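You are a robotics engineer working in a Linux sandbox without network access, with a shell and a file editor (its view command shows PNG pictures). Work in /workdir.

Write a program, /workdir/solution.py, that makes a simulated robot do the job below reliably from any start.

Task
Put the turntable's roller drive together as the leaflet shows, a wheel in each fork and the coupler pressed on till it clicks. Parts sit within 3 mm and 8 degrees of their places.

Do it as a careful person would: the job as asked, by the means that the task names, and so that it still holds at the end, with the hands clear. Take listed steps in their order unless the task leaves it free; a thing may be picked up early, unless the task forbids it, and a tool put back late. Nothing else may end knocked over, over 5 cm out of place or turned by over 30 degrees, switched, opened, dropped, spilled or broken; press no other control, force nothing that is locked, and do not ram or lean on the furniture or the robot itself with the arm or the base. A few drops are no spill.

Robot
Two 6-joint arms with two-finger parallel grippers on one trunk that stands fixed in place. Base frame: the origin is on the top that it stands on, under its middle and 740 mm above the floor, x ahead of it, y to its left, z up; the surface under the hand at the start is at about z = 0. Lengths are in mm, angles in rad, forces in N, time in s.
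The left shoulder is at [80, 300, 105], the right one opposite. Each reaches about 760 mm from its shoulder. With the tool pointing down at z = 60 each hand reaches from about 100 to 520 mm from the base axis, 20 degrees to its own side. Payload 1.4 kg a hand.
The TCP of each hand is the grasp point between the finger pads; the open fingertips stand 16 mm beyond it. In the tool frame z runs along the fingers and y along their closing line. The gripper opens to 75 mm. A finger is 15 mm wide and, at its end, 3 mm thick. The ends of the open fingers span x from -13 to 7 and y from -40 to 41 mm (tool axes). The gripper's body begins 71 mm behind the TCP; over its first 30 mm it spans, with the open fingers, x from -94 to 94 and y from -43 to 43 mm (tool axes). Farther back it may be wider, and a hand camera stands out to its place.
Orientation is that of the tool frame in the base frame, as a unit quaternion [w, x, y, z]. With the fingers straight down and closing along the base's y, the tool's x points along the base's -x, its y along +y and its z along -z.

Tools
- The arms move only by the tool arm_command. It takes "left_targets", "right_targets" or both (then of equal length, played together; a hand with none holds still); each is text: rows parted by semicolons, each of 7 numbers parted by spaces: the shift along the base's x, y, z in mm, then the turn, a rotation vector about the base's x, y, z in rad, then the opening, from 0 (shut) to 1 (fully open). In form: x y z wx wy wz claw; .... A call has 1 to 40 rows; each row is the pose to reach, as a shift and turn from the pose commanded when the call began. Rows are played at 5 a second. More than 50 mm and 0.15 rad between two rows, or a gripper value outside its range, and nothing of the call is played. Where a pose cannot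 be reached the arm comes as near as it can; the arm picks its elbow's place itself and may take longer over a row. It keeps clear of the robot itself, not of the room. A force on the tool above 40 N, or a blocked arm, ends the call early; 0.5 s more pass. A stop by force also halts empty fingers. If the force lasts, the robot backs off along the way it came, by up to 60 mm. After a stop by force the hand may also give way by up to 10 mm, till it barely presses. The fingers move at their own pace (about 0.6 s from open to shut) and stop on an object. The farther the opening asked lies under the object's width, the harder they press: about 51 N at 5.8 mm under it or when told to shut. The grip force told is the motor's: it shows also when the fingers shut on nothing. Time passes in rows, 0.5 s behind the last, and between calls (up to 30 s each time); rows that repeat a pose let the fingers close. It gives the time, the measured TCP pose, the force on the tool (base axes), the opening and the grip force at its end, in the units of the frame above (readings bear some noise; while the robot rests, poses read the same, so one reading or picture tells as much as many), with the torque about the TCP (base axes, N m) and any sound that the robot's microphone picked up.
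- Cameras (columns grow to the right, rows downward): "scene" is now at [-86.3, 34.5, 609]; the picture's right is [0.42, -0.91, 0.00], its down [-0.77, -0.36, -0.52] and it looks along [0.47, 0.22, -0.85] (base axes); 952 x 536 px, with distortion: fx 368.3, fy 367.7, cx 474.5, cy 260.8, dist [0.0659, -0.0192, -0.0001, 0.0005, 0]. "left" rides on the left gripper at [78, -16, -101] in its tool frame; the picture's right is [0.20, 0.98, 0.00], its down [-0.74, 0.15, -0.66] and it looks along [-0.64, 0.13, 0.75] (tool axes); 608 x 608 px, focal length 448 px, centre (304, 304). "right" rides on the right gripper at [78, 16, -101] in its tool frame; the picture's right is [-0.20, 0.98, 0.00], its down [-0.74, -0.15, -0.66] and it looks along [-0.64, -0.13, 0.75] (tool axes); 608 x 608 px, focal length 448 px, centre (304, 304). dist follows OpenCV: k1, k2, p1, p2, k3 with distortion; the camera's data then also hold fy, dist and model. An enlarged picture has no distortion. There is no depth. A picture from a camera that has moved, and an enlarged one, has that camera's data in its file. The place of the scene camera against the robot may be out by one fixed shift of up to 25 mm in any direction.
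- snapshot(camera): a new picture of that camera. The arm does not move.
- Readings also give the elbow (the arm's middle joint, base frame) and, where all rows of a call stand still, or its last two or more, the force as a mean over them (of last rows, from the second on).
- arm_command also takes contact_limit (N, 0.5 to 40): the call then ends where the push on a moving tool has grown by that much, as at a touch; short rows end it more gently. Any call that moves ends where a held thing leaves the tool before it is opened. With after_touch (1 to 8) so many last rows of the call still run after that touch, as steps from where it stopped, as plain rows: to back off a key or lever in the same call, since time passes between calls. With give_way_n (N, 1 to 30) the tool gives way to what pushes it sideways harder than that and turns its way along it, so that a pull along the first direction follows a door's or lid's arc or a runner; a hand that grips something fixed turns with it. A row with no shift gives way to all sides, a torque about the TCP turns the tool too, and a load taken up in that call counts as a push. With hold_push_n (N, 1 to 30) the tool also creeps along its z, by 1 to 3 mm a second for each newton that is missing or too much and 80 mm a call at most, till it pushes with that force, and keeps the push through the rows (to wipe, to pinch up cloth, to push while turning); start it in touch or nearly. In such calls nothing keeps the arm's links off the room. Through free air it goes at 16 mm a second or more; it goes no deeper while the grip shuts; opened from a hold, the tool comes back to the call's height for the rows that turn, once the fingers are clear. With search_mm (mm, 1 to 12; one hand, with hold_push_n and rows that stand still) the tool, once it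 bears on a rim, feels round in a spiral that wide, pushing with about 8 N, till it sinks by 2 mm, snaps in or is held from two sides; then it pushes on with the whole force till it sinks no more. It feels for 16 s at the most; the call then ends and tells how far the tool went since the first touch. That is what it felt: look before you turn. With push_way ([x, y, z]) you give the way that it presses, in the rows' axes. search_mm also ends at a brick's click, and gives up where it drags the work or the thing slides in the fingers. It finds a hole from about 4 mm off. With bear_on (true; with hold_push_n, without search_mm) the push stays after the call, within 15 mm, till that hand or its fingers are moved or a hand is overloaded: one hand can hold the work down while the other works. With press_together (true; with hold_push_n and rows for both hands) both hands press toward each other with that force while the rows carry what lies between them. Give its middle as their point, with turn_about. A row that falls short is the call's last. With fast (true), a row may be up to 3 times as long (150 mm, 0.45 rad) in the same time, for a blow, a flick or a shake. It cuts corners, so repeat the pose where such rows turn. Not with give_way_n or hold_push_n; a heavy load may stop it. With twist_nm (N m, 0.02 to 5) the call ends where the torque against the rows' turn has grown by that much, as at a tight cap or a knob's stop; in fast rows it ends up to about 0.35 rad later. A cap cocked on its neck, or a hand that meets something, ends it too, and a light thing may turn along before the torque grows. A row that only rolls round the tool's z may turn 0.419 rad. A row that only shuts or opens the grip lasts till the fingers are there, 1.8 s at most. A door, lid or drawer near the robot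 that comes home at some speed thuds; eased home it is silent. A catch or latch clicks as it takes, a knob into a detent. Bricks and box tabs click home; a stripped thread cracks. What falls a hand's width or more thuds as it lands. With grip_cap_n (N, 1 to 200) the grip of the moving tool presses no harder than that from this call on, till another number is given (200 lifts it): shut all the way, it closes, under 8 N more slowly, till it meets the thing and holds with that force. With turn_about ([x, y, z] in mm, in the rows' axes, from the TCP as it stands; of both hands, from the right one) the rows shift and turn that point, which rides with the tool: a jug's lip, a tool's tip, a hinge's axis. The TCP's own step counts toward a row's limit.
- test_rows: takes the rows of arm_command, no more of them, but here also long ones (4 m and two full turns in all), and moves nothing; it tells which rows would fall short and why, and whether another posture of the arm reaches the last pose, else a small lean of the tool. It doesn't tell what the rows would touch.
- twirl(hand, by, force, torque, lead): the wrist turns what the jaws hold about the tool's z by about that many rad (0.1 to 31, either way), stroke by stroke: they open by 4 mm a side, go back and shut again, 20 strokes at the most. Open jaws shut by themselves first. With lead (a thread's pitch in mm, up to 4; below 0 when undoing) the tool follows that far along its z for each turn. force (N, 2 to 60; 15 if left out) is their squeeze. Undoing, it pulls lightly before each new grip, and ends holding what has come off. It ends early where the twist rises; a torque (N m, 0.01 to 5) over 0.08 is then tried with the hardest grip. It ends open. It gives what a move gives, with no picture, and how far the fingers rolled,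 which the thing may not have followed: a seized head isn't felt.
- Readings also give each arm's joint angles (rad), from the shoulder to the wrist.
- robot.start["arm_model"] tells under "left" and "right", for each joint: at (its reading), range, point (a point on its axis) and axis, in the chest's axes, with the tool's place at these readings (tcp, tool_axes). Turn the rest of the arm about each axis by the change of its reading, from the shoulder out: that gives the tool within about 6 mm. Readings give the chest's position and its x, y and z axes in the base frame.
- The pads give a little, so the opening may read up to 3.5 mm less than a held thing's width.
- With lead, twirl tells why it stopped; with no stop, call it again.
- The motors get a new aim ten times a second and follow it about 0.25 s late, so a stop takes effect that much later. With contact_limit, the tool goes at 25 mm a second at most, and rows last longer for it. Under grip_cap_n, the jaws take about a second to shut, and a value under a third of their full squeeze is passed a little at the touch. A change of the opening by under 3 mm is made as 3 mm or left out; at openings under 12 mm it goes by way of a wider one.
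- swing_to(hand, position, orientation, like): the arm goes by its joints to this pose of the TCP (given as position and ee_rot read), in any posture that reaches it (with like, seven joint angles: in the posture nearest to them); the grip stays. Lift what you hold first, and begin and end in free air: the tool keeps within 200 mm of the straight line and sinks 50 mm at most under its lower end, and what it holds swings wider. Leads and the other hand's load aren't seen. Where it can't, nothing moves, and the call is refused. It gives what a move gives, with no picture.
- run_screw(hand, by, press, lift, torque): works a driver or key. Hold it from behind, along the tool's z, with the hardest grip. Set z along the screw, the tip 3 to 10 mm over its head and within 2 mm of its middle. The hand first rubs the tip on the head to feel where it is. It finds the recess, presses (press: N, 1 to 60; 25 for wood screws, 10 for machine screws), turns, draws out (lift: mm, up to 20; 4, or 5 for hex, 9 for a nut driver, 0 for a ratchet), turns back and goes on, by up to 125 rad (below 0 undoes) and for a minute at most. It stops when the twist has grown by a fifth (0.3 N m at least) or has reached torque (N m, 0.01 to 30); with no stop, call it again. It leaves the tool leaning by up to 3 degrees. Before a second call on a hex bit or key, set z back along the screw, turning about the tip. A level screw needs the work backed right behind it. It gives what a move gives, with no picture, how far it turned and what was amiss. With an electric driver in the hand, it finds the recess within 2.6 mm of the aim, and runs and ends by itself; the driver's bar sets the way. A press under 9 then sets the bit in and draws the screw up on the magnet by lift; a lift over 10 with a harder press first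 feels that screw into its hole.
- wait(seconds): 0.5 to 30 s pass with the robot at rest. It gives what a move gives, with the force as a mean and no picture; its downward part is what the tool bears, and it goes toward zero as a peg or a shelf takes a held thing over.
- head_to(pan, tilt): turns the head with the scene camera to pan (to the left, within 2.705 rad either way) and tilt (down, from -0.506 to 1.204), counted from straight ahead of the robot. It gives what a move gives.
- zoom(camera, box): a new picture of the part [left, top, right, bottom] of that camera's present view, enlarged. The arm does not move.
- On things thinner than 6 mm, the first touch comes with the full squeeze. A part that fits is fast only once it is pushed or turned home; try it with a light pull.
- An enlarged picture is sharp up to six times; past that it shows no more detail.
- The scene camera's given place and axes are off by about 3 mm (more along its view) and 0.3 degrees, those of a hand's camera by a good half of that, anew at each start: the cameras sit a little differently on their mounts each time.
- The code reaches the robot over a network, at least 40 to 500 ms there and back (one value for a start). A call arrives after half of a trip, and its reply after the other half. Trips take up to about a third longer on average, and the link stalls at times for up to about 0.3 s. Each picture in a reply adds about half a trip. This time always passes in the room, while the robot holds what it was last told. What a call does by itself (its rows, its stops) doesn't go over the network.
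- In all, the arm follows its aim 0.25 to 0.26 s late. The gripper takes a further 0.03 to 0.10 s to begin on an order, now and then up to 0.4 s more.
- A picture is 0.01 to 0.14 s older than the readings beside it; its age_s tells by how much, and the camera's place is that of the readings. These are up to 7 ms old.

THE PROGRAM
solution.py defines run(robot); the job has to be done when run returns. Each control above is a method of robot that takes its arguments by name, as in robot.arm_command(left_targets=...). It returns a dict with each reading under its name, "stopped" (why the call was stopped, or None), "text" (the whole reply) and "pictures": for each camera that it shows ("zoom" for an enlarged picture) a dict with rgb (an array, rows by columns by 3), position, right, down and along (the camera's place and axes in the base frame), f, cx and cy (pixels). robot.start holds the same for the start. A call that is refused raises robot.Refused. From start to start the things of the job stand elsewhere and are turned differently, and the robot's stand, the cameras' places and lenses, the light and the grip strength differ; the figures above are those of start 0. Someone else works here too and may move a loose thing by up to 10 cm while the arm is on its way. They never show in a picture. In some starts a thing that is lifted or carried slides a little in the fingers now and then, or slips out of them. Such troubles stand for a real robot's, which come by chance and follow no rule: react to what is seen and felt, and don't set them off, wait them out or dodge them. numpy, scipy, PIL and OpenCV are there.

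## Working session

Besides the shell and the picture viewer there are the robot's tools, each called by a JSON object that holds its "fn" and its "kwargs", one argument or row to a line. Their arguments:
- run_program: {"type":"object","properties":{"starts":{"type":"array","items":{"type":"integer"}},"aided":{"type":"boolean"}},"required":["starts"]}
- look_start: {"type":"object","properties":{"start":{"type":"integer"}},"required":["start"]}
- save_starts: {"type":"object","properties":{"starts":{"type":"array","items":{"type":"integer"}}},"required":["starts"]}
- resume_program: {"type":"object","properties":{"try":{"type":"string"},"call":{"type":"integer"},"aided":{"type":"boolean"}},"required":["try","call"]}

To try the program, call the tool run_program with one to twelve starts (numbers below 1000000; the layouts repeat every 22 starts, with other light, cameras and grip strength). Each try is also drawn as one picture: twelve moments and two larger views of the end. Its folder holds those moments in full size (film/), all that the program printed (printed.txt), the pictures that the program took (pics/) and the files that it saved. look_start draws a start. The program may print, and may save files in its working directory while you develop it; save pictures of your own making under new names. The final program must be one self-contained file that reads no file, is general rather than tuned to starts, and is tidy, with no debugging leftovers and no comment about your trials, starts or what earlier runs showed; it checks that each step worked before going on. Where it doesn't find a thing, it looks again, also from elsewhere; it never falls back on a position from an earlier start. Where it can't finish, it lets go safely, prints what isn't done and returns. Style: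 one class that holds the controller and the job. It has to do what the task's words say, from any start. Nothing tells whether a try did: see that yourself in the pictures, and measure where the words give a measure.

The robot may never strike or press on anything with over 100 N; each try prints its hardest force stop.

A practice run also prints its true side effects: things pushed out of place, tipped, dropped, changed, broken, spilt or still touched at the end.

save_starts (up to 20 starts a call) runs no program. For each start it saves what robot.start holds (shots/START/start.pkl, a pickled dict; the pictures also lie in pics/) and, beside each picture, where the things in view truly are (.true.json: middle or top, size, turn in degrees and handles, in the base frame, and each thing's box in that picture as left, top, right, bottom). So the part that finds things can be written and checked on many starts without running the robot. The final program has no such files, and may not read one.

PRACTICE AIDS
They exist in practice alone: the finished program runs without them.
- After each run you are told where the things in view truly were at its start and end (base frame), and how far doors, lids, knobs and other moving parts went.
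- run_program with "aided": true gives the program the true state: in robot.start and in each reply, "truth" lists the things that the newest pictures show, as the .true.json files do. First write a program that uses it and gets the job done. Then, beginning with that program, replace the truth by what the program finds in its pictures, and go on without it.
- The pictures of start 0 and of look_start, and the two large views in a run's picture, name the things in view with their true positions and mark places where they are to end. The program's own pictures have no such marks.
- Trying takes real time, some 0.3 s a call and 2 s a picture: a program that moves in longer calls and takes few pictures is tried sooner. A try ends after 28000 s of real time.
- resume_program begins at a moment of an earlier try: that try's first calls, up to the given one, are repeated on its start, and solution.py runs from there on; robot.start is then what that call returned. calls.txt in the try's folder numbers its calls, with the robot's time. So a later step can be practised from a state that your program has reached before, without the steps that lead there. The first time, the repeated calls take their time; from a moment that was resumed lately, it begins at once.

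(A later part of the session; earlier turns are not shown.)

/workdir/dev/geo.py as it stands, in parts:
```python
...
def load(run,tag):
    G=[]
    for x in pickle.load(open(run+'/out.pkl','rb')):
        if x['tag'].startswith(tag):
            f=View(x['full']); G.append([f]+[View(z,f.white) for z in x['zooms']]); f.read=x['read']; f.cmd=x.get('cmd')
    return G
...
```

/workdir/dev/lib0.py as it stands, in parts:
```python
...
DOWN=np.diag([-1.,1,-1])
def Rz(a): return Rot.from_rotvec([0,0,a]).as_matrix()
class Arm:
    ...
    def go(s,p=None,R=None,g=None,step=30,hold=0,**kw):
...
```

View /workdir/start0/pics/000_scene.png

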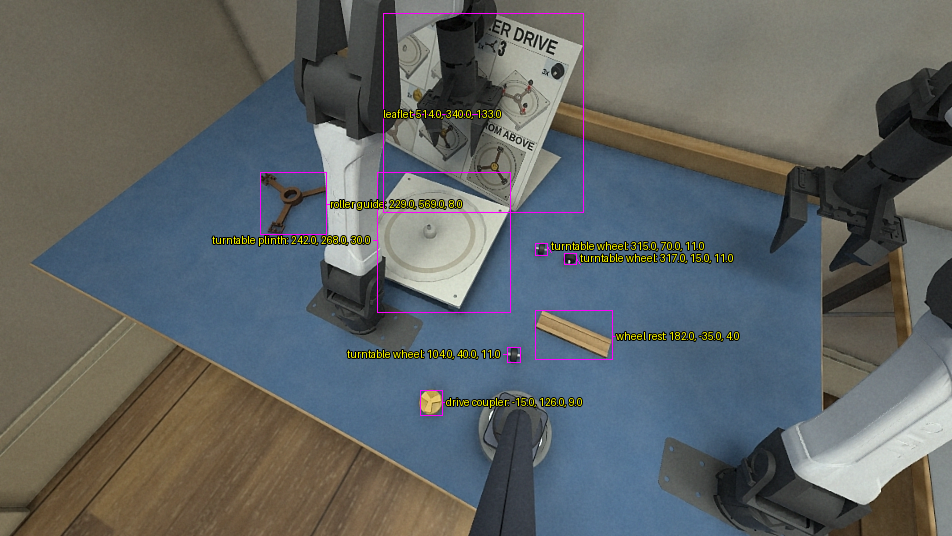

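```bash
cd /workdir; python3 - <<'E'
import json,pickle
for s in range(22):
    t=json.load(open(f'shots/{s}/pics/000_scene.true.json'))
    d=pickle.load(open(f'shots/{s}/start.pkl','rb'))
    o=[]
    for th in t['things']:
        o.append('%s(%d,%d|%d%s)'%(th['name'].split()[-1][:4],th['centre'][0],th['centre'][1],th['yaw'],'' if not th['tilt'] else ' t%d'%th['tilt']))
    print(s,' '.join(o),'head',d['head pan, tilt'])
d=pickle.load(open('shots/3/start.pkl','rb')); print(d['arm_model']['left']); print(d['text'][:1500])
E
cat dev/geo.py
```

```text
0 plin(242,268|91) guid(229,569|-133) whee(317,15|-171) whee(315,70|103) whee(104,40|-72) coup(-15,126|73) leaf(514,340|-100) rest(182,-35|-90) head [0.438, 1.021]
1 plin(323,360|-80) guid(353,619|25) whee(308,21|44) whee(206,163|-41) coup(394,78|179) rest(232,15|-90) head [0.634, 0.923]
2 plin(265,-218|73) guid(221,85|-140) whee(362,-496|-20) whee(317,-509|63) whee(94,-538|124) coup(95,-428|-171) rest(232,-485|-90) leaf(575,-94|-81) head [-0.674, 1.073]
3 plin(315,259|-98) guid(247,548|101) whee(88,36|41) whee(373,-129|-4) whee(255,60|-4) coup(285,-46|-101) leaf(588,300|-90) rest(232,-85|-90) head [0.335, 1.054]
4 plin(295,224|-91) guid(124,484|60) whee(103,102|63) whee(164,70|124) whee(435,77|-61) coup(434,-180|116) leaf(596,154|-89) rest(232,-85|-90) head [0.367, 0.981]
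5 plin(278,264|87) guid(264,528|-142) whee(281,-205|130) whee(149,54|37) whee(329,37|174) coup(278,67|-93) leaf(595,199|-91) rest(232,-85|-90) head [0.503, 1.131]
6 plin(319,-170|-47) guid(200,84|-178) whee(555,-363|-101) whee(399,-317|-93) coup(487,-280|-109) rest(507,-462|-45) leaf(609,-65|-43) head [-0.017, 1.08]
7 plin(329,248|-78) guid(351,542|4) whee(221,79|59) whee(292,-165|35) whee(331,82|-20) coup(331,-38|-6) leaf(600,214|-89) rest(232,-85|-90) head [0.546, 0.923]
8 plin(241,236|177) guid(201,563|-32) whee(83,94|-25) whee(122,-3|12) whee(330,0|-1) coup(-41,96|-141) leaf(551,288|-89) rest(182,-35|-90) head [0.663, 1.045]
9 plin(332,201|-97) guid(263,525|59) whee(80,146|11) whee(141,8|12) whee(430,-50|177) coup(105,81|-34) leaf(587,248|-86) rest(232,-85|-90) head [0.747, 1.101]
10 plin(302,-223|140) guid(183,51|65) whee(588,-367|175) whee(436,-321|177) whee(417,-569|100) coup(648,-404|73) leaf(570,-93|-54) rest(507,-462|-45) head [-0.089, 0.979]
11 plin(296,248|8) guid(259,500|-27) whee(457,67|143) whee(340,67|175) whee(327,-1|-154) coup(152,77|-177) leaf(552,380|-94) rest(232,15|-90) head [0.742, 1.11]
12 plin(341,291|95) guid(232,621|-51) whee(131,-41|-161) whee(347,94|175) whee(118,86|154) coup(340,26|63) leaf(591,382|-89) rest(232,15|-90) head [0.628, 1.127]
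13 plin(317,285|-92) guid(284,572|-165) whee(296,15|41) whee(184,63|109) whee(308,59|177) coup(189,131|87) leaf(575,327|-88) rest(232,15|-90) head [0.565, 0.902]
14 plin(353,203|-93) guid(351,455|12) whee(398,32|-165) whee(182,113|129) whee(463,20|170) coup(227,-208|142) leaf(602,217|-89) rest(232,-85|-90) head [0.253, 0.983]
15 plin(278,327|-88) guid(343,609|135) whee(375,165|157) whee(433,94|-58) whee(133,-36|-52) coup(171,91|-59) leaf(595,418|-90) rest(232,15|-90) head [0.873, 1.025]
16 plin(302,268|-83) guid(305,518|-161) whee(330,44|139) whee(167,101|62 t18) whee(421,-19|-147) coup(353,-52|131) leaf(593,285|-92) rest(229,14|-109) head [0.658, 0.984]
17 plin(341,122|88) guid(305,420|79) whee(148,-137|109) whee(342,-150|-173) whee(227,-321|21) coup(79,-43|95) rest(232,-185|-90) leaf(595,122|-87) head [-0.038, 1.141]
18 plin(263,278|-106) guid(161,532|-80) whee(354,19|38) whee(36,95|64) whee(326,100|100) coup(103,55|110) leaf(532,319|-86) rest(182,-35|-90) head [0.454, 1.007]
19 plin(267,170|-90) guid(311,432|58) whee(272,6|67) whee(89,-146|-39) whee(131,-16|-164) coup(322,-57|-118) leaf(548,212|-89) rest(182,-135|-90) head [0.497, 1.04]
20 plin(235,281|-90) guid(150,552|133) whee(99,-81|-2) whee(150,81|-67) whee(175,-147|16) coup(311,-29|-119) leaf(514,302|-98) rest(232,-85|-90) head [0.805, 1.087]
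21 plin(289,331|92) guid(310,643|97) whee(163,-15|-128) whee(52,158|-38) whee(310,166|-76) coup(136,114|156) leaf(554,338|-97) rest(232,15|-90) head [0.836, 0.937]
{'at': [0.00785, 0.43703, 0.0, 1.32767, 1.38457, 1.56015, 0.01326], 'range': [[-2.58309, 3.01942], [-1.53589, 2.05949], [0.0, 0.0], [0.03491, 3.05433], [-1.53589, 1.53589], [0.03491, 3.10669], [-2.05949, 2.05949]], 'point': [[60.0, 300.0, -40.9], [80.0, 299.8, 0.0], [80.0, 299.8, 0.0], [191.7, 298.9, 239.2], [443.7, 296.9, 250.9], [482.6, 296.6, 176.6], [442.9, 296.6, 141.6]], 'axis': [[0.0, 0.0, -1.0], [0.0079, 1.0, 0.0], [0.0, 0.0, 0.0], [0.0079, 1.0, 0.0], [0.0079, 1.0, 0.0], [0.9999, -0.0079, -0.0075], [0.0076, 0.0105, 0.9999]], 'slides': [False, False, False, False, False, False, False], 'tcp': [397.9, 295.0, 11.0], 'tool_axes': [[-1.0, -0.0053, 0.0076], [-0.0054, 0.9999, -0.0105], [-0.0076, -0.0105, -0.9999]]}
time_s: 0.0
left_position: [398.0, 295.0, 116.0]
left_ee_rot: [-0.004, -0.003, 1.0, -0.005]
left_wrist_force: [0.2, -0.2, 0.4]
left_ft_torque: [0.01, 0.02, 0.01]
left_grip_width: 75.0
left_gripper_force: 0.0
left_joint angles: [0.009, 0.436, 0.0, 1.328, 1.384, 1.56, 0.014]
left_elbow: [192.0, 298.8, 344.0]
right_position: [398.1, -294.8, 120.7]
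right_ee_rot: [-0.011, 0.001, 1.0, 0.006]
right_wrist_force: [-0.2, 0.2, -0.4]
right_ft_torque: [-0.01, -0.01, -0.03]
right_grip_width: 75.0
right_gripper_force: 0.1
right_joint angles: [0.009, 0.454, 0.0, 1.286, 1.424, 1.559, 0.01]
right_elbow: [195.8, -298.8, 342.1]
chest position: [-0.1, -0.0, 105.0]
chest axes: [[1.0, 0.0, 0.0], [0.0, 1.0, 0.0], [0.0, 0.0, 1.0]]
head pan, tilt: [0.335, 1.054]
import sys,pickle; sys.path.insert(0,'dev')
from vis import *
from scipy.optimize import least_squares
np.set_printoptions(precision=2,suppress=True,linewidth=200)
def joint_fit(groups,poses,shape,par,free,kind,reaches,free_from=0):
    for it,reach in enumerate(reaches):
        fr=free if it>=free_from else []
        S=shape(par); obs=[]
        for g,(views,T) in enumerate(zip(groups,poses)):
            for v in views:
                P,uv,nn,ix=outline(v,S,T)
                if len(P)==0: continue
                d,good=edges(v,likeness(v,kind),uv,nn,int(np.ceil(reach*(v.f/448)**.7))); k=good>.5
                obs.append((g,v,[i[k] for i in ix],(uv+d[:,None]*nn)[k],nn[k]))
        def upd(x):
            p=dict(par); p.update({k:par[k]+x[i] for i,k in enumerate(fr)}); y=x[len(fr):].reshape(-1,6)
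            return p,[pose(turn(a[:3]/50)@T[:3,:3],T[:3,3]+a[3:]) for a,T in zip(y,poses)]
        def res(x):
            p,Ts=upd(x); V=np.vstack(shape(p)); o=[]
            for g,v,(a,b,t),q,n in obs:
                o.append(((v.project(carry(Ts[g],V[a]*(1-t[:,None])+V[b]*t[:,None]))-q)*n).sum(1))
            return np.concatenate(o+[x*.3])
        r=least_squares(res,np.zeros(len(fr)+6*len(poses)),loss='cauchy',f_scale=max(.7,reach/4),max_nfev=12)
        par,poses=upd(r.x)
    print('median res',np.median(np.abs(r.fun)),len(r.fun)); print({k:round(float(v),2) for k,v in par.items()})
    return par,poses
def load(run,tag):
    G=[]
    for x in pickle.load(open(run+'/out.pkl','rb')):
        if x['tag'].startswith(tag):
            f=View(x['full']); G.append([f]+[View(z,f.white) for z in x['zooms']]); f.read=x['read']; f.cmd=x.get('cmd')
    return G
def guide(p):
    s=[lathe([(p['hub'],0),(p['hub'],p['hh']-.5),(p['hub']-.5,p['hh'])])]
    a=[box(18,p['i0']+1,-p['aw'],p['aw'],0,p['ah'])]
    for x0,x1 in((p['i0'],p['i0']+p['t']),(p['R']-p['t'],p['R'])):
        a.append(box(x0,x1,-p['bw'],p['bw'],0,p['bh']))
        for g in(1,-1):
            a.append(np.array([[x,g*y,z] for x in(x0,x1) for y,z in((p['s0'],p['bh']-1),(p['s0'],p['z1']),(p['s1'],p['z2']),(p['s2'],p['z2']),(p['s2'],p['bh']-1))]))
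    for g in(1,-1): a.append(box(p['i0'],p['R'],g*p['e0'],g*p['e1'],0,p['eh']))
    return s+[v@turn([0,0,k*2*np.pi/3]).T for k in range(3) for v in a]
if __name__=='__main__':
    par=dict(hub=20,hh=16,aw=6,ah=5,i0=70,t=3,R=89,bw=12,bh=8,s0=3,s1=4.5,s2=7,z1=12,z2=15,e0=12,e1=15,eh=4)
    G=load('runs/006_start3','guide')+load('runs/007_start3','fork')
    poses=[]
    for g in G:
        v=g[0]; like=likeness(v,'guide'); like[440:]=0; best=None; lk=cv2.GaussianBlur(like,(0,0),4)
        P=np.array([[r*np.cos(a),r*np.sin(a),5] for r in(25,35,45,55,65,71,87) for a in np.radians([0,120,240])])
        for dx in range(-20,21,2):
            for dy in range(-20,21,2):
                for da in range(-8,9,2):
                    T=pose(turn([0,0,np.radians(71+da)]),[262+dx,551+dy,0]); sc=sample(lk,v.project(carry(T,P))[None]).sum()
                    if best is None or sc>best[0]: best=sc,T
        poses.append(best[1])
    _,poses=joint_fit([g[:1] for g in G],poses,guide,par,[],'guide',[16,12,8,6,4])
    par,poses=joint_fit(G,poses,guide,par,[k for k in par if k!='R'],'guide',[6,5,4,3,3,2,2],1)
    for T in poses: print(T[:3,3],np.degrees(turn_of(T[:3,:3]@turn([0,0,-np.radians(71)]))))
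    ims=[cv2.resize(draw(g[-1],guide(par),T),(470,470),interpolation=cv2.INTER_AREA) for g,T in zip(G,poses)]
    cv2.imwrite('dev/a.png',np.vstack([np.hstack(ims[4:8]),np.hstack(ims[8:12])]))
```

View /workdir/dev/sheet0.png

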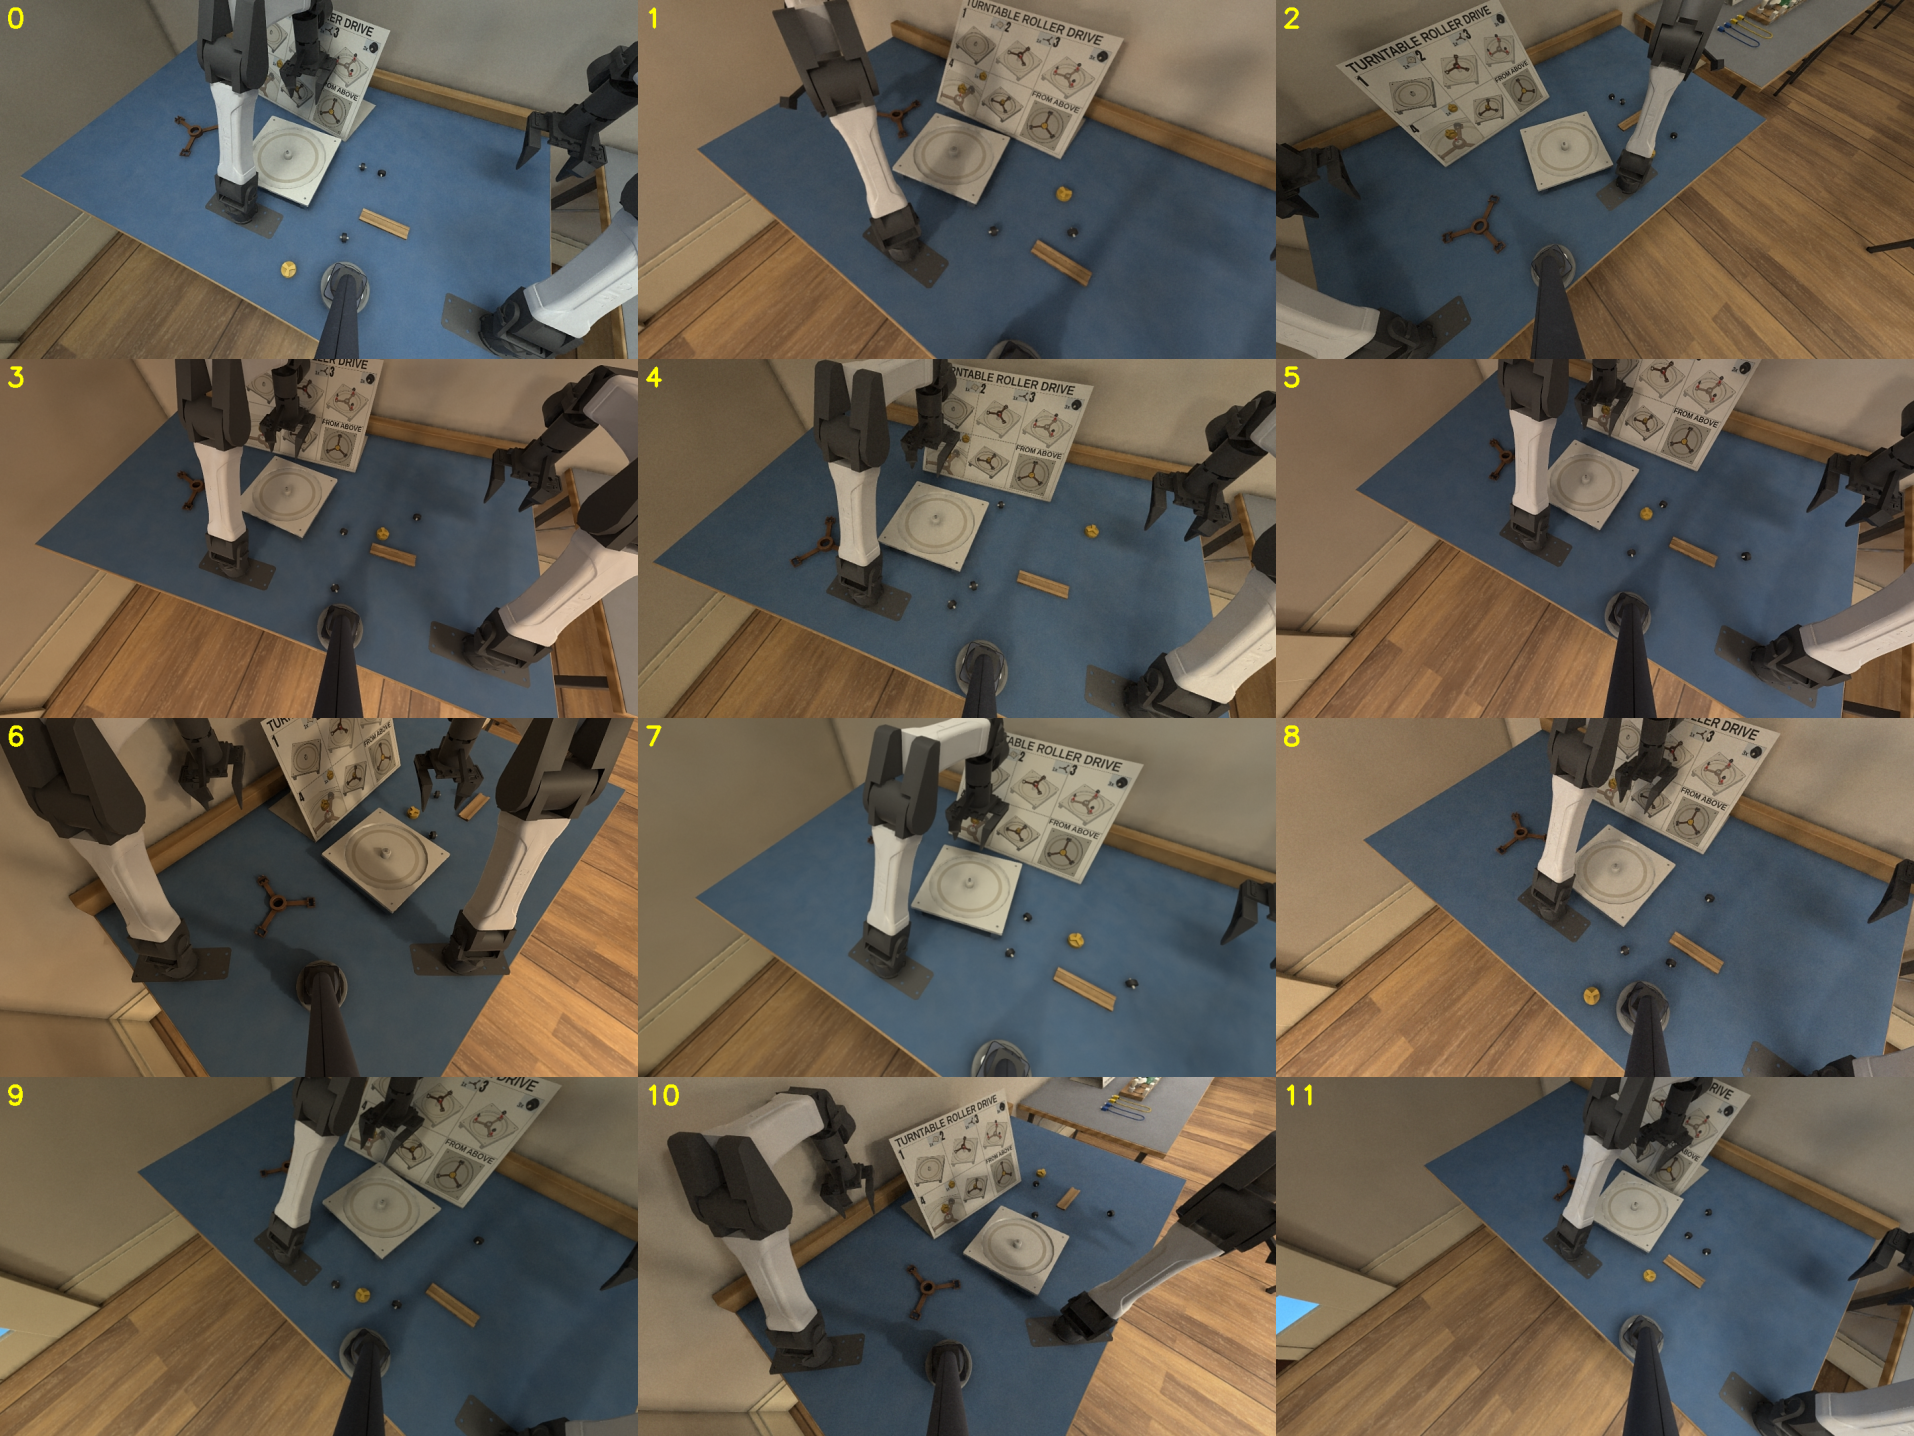

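```bash
cd /workdir; ls runs/002_start1 runs/002_start1/pics runs/004_start1/pics runs/005_start1/pics | head -80; cat shots/3/pics/000_scene.true.json | head -60
```

```text
runs/002_start1:
pics

runs/002_start1/pics:
000_left.json
000_left.png
000_right.json
000_right.png
000_scene.json
000_scene.png

runs/004_start1/pics:
000_left.json
000_left.png
000_right.json
000_right.png
000_scene.json
000_scene.png
001_zoom.json
001_zoom.png
002_zoom.json
002_zoom.png
003_zoom.json
003_zoom.png
004_zoom.json
004_zoom.png
005_zoom.json
005_zoom.png
006_zoom.json
006_zoom.png
007_zoom.json
007_zoom.png
008_zoom.json
008_zoom.png
009_zoom.json
009_zoom.png
011_zoom.json
011_zoom.png
012_zoom.json
012_zoom.png
013_zoom.json
013_zoom.png
014_zoom.json
014_zoom.png
015_zoom.json
015_zoom.png

runs/005_start1/pics:
000_left.json
000_left.png
000_right.json
000_right.png
000_scene.json
000_scene.png
005_left.json
005_left.png
006_zoom.json
006_zoom.png
{"time_s": 0.0, "things": [{"name": "turntable plinth", "centre": [315.0, 259.0, 30.0], "size": [230.0, 230.0, 60.0], "yaw": -98.0, "tilt": 0, "foot_top_z": [0.0, 60.0], "box": [359, 144, 504, 270]}, {"name": "roller guide", "centre": [247.0, 548.0, 8.0], "size": [169.0, 146.0, 16.0], "yaw": 101.0, "tilt": 0, "foot_top_z": [0.0, 16.0], "box": [264, 166, 307, 226]}, {"name": "turntable wheel", "centre": [88.0, 36.0, 11.0], "size": [21.0, 22.0, 22.0], "yaw": 41.0, "tilt": 0, "foot_top_z": [0.0, 22.0], "box": [493, 335, 507, 348]}, {"name": "turntable wheel", "centre": [373.0, -129.0, 11.0], "size": [21.0, 22.0, 22.0], "yaw": -4.0, "tilt": 0, "foot_top_z": [0.0, 22.0], "box": [616, 230, 629, 241]}, {"name": "turntable wheel", "centre": [255.0, 60.0, 11.0], "size": [21.0, 22.0, 22.0], "yaw": -4.0, "tilt": 0, "foot_top_z": [0.0, 22.0], "box":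 [507, 252, 519, 263]}, {"name": "drive coupler", "centre": [285.0, -46.0, 9.0], "size": [34.0, 34.0, 18.0], "yaw": -101.0, "tilt": 0, "foot_top_z": [0.0, 18.0], "box": [561, 251, 581, 270]}, {"name": "leaflet", "centre": [588.0, 300.0, 133.0], "size": [420.0, 193.0, 265.0], "yaw": -90.0, "tilt": 0, "foot_top_z": [0.0, 265.0], "box": [362, -17, 573, 170]}, {"name": "wheel rest", "centre": [232.0, -85.0, 4.0], "size": [120.0, 32.0, 8.0], "yaw": -90.0, "tilt": 0, "foot_top_z": [0.0, 8.0], "box": [552, 274, 621, 310]}]}
```

```bash
cd /workdir; python3 - <<'E'
import cv2,glob,numpy as np
fs=sorted(glob.glob('runs/004_start1/pics/*zoom.png'))
ims=[cv2.resize(cv2.imread(f),(476,268),interpolation=cv2.INTER_AREA) for f in fs]
while len(ims)%4: ims.append(ims[0]*0)
cv2.imwrite('dev/a.png',np.vstack([np.hstack(ims[i:i+4]) for i in range(0,len(ims),4)]))
E
```

```text
(no output)
```

View /workdir/dev/a.png

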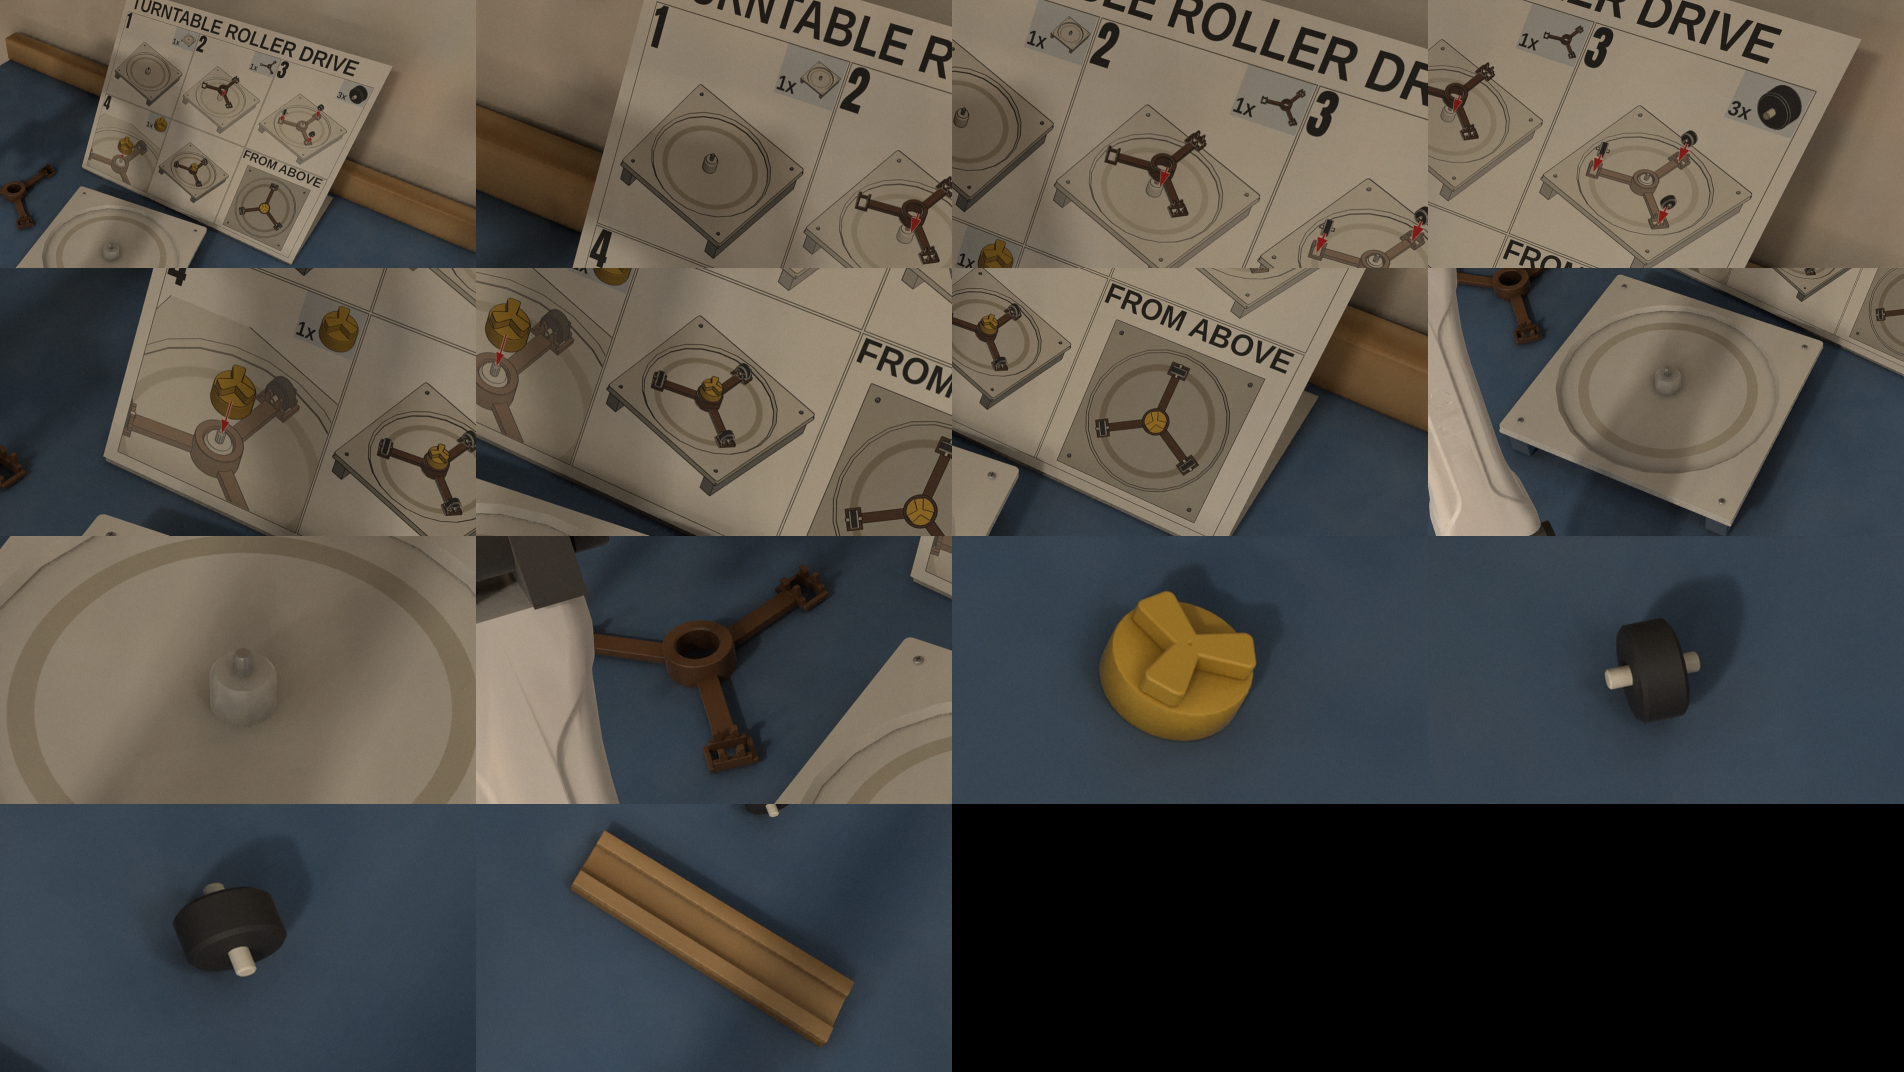

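```bash
cd /workdir; cat > solution.py <<'E'
import sys,os
sys.path.insert(0,'/workdir/dev')
from lib0 import *
def run(robot):
    a=Arm(robot,'left'); out=[]
    a.go(a.p+[-100,0,0])
    r=robot.head_to(pan=0.0,tilt=0.95)
    for p,yaw in(([330,20,70.],0),([330,20,70.],-90),([330,20,70.],-135),([330,20,70.],45)):
        R=Rz(np.radians(yaw))@DOWN; q=Rot.from_matrix(R).as_quat()
        if yaw==0: robot.swing_to(hand='left',position=[300,200,130],orientation=[0,0,1,0]); a.p=np.array([300,200,130.]); a.R=DOWN; a.go([330,20,130.])
        r=a.go(p,R); print(r['text'][-600:] if yaw==0 else '')
        s=robot.snapshot(camera='scene')['pictures']['scene']
        z=robot.zoom(camera='scene',box=[200,0,700,300])['pictures']['zoom']
        out.append(({k:v for k,v in r.items() if k!='pictures'},s,z))
    a.go([330,20,130.],DOWN); a.go([240,250,130.]);
    # contact stop reply
    r=a.go([240,250,20.],g=0,contact_limit=6); print(r['text']); 
    r=robot.arm_command(left_targets='0 0 0 0 0 0 0'); print(r['text'])
    r=robot.arm_command(left_targets='0 0 20 0 0 0 0'); print(r['text'])
    r=robot.arm_command(left_targets='0 0 20 0 0 0 0'); print(r['text'])
    pickle.dump((robot.start['arm_model'],out),open('out.pkl','wb'))
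E
python3 - <<'E'
import pickle
for s in (2,6,10,0,14):
    d=pickle.load(open(f'/workdir/shots/{s}/start.pkl','rb')); print(s,d['left_position'],d['right_position'],d['left_ee_rot'])
E
```

```text
2 [398.9, 295.5, 114.9] [190.5, -629.1, 117.3] [-0.002, -0.002, 1.0, -0.003]
6 [387.7, 220.6, 150.0] [399.3, -295.0, 120.9] [-0.005, 0.002, 1.0, -0.004]
10 [388.0, 216.8, 127.9] [189.3, -630.6, 117.7] [0.002, 0.006, 1.0, -0.008]
0 [396.8, 294.3, 114.5] [398.3, -295.0, 120.5] [-0.007, -0.001, 1.0, -0.007]
14 [397.8, 295.1, 115.6] [399.0, -295.0, 120.8] [-0.003, -0.002, 1.0, -0.005]
```

{"fn": "run_program", "kwargs": {
  "starts": [3]
}}

```text
start 3: the program ran to its end; ended at 31 s after 22 calls; force stops 0; side effects: none; picture: runs/009_start3/film.png
truly, at the start (base frame, mm): turntable plinth middle [315.0, 259.0, 30.0], turned -98.0 degrees; roller guide middle [247.0, 548.0, 8.0], turned 101.0 degrees; turntable wheel middle [88.0, 36.0, 11.0], turned 41.0 degrees; turntable wheel middle [373.0, -129.0, 11.0], turned -4.0 degrees; turntable wheel middle [255.0, 60.0, 11.0], turned -4.0 degrees; drive coupler middle [285.0, -46.0, 9.0], turned -101.0 degrees; leaflet middle [588.0, 300.0, 133.0], turned -90.0 degrees; wheel rest middle [232.0, -85.0, 4.0], turned -90.0 degrees
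truly, at the end (base frame, mm): turntable plinth middle [315.0, 259.0, 30.0], turned -98.0 degrees; roller guide middle [247.0, 548.0, 8.0], turned 101.0 degrees; turntable wheel middle [88.0, 36.0, 11.0], turned 41.0 degrees; turntable wheel middle [373.0, -129.0, 11.0], turned -4.0 degrees; turntable wheel middle [255.0, 60.0, 11.0], turned -4.0 degrees; drive coupler middle [285.0, -46.0, 9.0], turned -101.0 degrees; wheel rest middle [232.0, -85.0, 4.0], turned -90.0 degrees; leaflet middle [588.0, 300.0, 133.0], turned -90.0 degrees
 along as the tool got
time_s: 29.1
left_position: [236.9, 252.4, 51.1]
left_ee_rot: [0.0, 0.001, 1.0, 0.003]
left_wrist_force: [-0.3, 0.4, 0.9]
left_mean force: [-0.57, 0.11, 0.31]
left_ft_torque: [0.04, 0.01, 0.0]
left_grip_width: 0.0
left_gripper_force: 36.9
left_joint angles: [0.216, -0.131, 0.0, 2.244, 1.03, 1.576, 0.215]
left_elbow: [46.1, 303.0, 367.1]
right_position: [398.2, -294.4, 120.7]
right_ee_rot: [-0.011, 0.0, 1.0, 0.006]
right_wrist_force: [-0.4, -0.5, 0.2]
right_mean force: [-0.25, 0.29, 0.02]
right_ft_torque: [-0.04, 0.04, 0.03]
right_grip_width: 75.0
right_gripper_force: 0.0
right_joint angles: [0.009, 0.454, 0.0, 1.286, 1.424, 1.559, 0.01]
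right_elbow: [195.8, -298.8, 342.1]
left joints allow a turn about the tool's z of: [2.443, -1.92]
chest position: [-0.1, -0.0, 105.0]
chest axes: [[1.0, 0.0, 0.0], [0.0, 1.0, 0.0], [0.0, 0.0, 1.0]]
head pan, tilt: [0.0, 0.948]
time_s: 29.9
left_position: [237.1, 253.1, 64.3]
left_ee_rot: [-0.006, -0.001, 1.0, 0.004]
left_wrist_force: [0.2, -0.5, 0.0]
left_ft_torque: [0.0, -0.04, -0.03]
left_grip_width: 0.0
left_gripper_force: 37.3
left_joint angles: [0.213, -0.133, 0.0, 2.196, 1.093, 1.576, 0.215]
left_elbow: [45.1, 303.1, 367.0]
right_position: [398.2, -294.4, 120.7]
right_ee_rot: [-0.011, 0.0, 1.0, 0.006]
right_wrist_force: [-0.1, 0.6, 0.3]
right_ft_torque: [0.01, -0.03, 0.01]
right_grip_width: 75.0
right_gripper_force: 0.0
right_joint angles: [0.009, 0.454, 0.0, 1.286, 1.424, 1.559, 0.01]
right_elbow: [195.8, -298.8, 342.1]
left joints allow a turn about the tool's z of: [2.443, -1.92]
chest position: [-0.1, -0.0, 105.0]
chest axes: [[1.0, 0.0, 0.0], [0.0, 1.0, 0.0], [0.0, 0.0, 1.0]]
head pan, tilt: [0.0, 0.948]
time_s: 30.7
left_position: [238.8, 252.1, 84.4]
left_ee_rot: [-0.004, 0.0, 1.0, 0.004]
left_wrist_force: [-0.3, 0.3, -2.1]
left_ft_torque: [0.02, -0.07, 0.02]
left_grip_width: 0.0
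left_gripper_force: 37.1
left_joint angles: [0.216, -0.145, 0.0, 2.124, 1.173, 1.576, 0.215]
left_elbow: [42.1, 303.9, 366.0]
right_position: [398.2, -294.4, 120.7]
right_ee_rot: [-0.011, 0.0, 1.0, 0.006]
right_wrist_force: [-0.7, 0.1, 0.9]
right_ft_torque: [0.01, 0.0, 0.02]
right_grip_width: 75.0
right_gripper_force: 0.0
right_joint angles: [0.009, 0.454, 0.0, 1.286, 1.424, 1.559, 0.01]
right_elbow: [195.8, -298.8, 342.1]
left joints allow a turn about the tool's z of: [2.443, -1.92]
chest position: [-0.1, -0.0, 105.0]
chest axes: [[1.0, 0.0, 0.0], [0.0, 1.0, 0.0], [0.0, 0.0, 1.0]]
head pan, tilt: [0.0, 0.948]
```

```bash
cd /workdir; grep -v '^right\|^chest\|^head\|elbow' runs/009_start3/printed.txt | head -50; cat runs/009_start3/calls.txt | cut -c1-200; python3 - <<'E'
import cv2,glob,numpy as np
fs=sorted(glob.glob('runs/009_start3/pics/*zoom.png'))
ims=[np.clip((cv2.imread(f)/255.)**.6*300,0,255).astype('uint8') for f in fs]
print([i.shape for i in ims])
cv2.imwrite('dev/a.png',np.vstack([np.hstack(ims[i:i+2]) for i in range(0,len(ims),2)]))
E
```

```text
: 0.0
left_joint angles: [0.73, 0.607, 0.0, 1.265, 1.281, 1.557, 0.724]
left joints allow a turn about the tool's z of: [2.967, -1.222]



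time_s: 28.3
left_position: [237.3, 253.3, 51.2]
left_ee_rot: [0.0, 0.0, 1.0, 0.003]
left_wrist_force: [0.0, 0.7, -0.1]
left_ft_torque: [0.04, 0.04, -0.02]
left_grip_width: 0.0
left_gripper_force: 37.0
left_joint angles: [0.213, -0.131, 0.0, 2.244, 1.03, 1.578, 0.213]
left joints allow a turn about the tool's z of: [2.443, -1.92]
stopped in row 4 (left hand): the force on the tool changed by as much as was asked; the commanded pose now lies on the row's line, as far along as the tool got
time_s: 29.1
left_position: [236.9, 252.4, 51.1]
left_ee_rot: [0.0, 0.001, 1.0, 0.003]
left_wrist_force: [-0.3, 0.4, 0.9]
left_mean force: [-0.57, 0.11, 0.31]
left_ft_torque: [0.04, 0.01, 0.0]
left_grip_width: 0.0
left_gripper_force: 36.9
left_joint angles: [0.216, -0.131, 0.0, 2.244, 1.03, 1.576, 0.215]
left joints allow a turn about the tool's z of: [2.443, -1.92]
time_s: 29.9
left_position: [237.1, 253.1, 64.3]
left_ee_rot: [-0.006, -0.001, 1.0, 0.004]
left_wrist_force: [0.2, -0.5, 0.0]
left_ft_torque: [0.0, -0.04, -0.03]
left_grip_width: 0.0
left_gripper_force: 37.3
left_joint angles: [0.213, -0.133, 0.0, 2.196, 1.093, 1.576, 0.215]
left joints allow a turn about the tool's z of: [2.443, -1.92]
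time_s: 30.7
left_position: [238.8, 252.1, 84.4]
left_ee_rot: [-0.004, 0.0, 1.0, 0.004]
left_wrist_force: [-0.3, 0.3, -2.1]
left_ft_torque: [0.02, -0.07, 0.02]
left_grip_width: 0.0
left_gripper_force: 37.1
left_joint angles: [0.216, -0.145, 0.0, 2.124, 1.173, 1.576, 0.215]
left joints allow a turn about the tool's z of: [2.443, -1.92]
1 1.4 s arm_command
2 2.7 s head_to
3 3.9 s swing_to
4 5.8 s arm_command
5 6.8 s arm_command
6 6.9 s snapshot
7 7.1 s zoom
8 10.6 s arm_command
9 10.7 s snapshot
10 10.8 s zoom
11 12.9 s arm_command
12 12.9 s snapshot
13 13.1 s zoom
14 19.2 s arm_command
15 19.3 s snapshot
16 19.4 s zoom
17 21.5 s arm_command
18 23.9 s arm_command
19 28.3 s arm_command
20 29.1 s arm_command
21 29.9 s arm_command
22 30.7 s arm_command
[(537, 952, 3), (537, 952, 3), (537, 952, 3), (537, 952, 3)]
```

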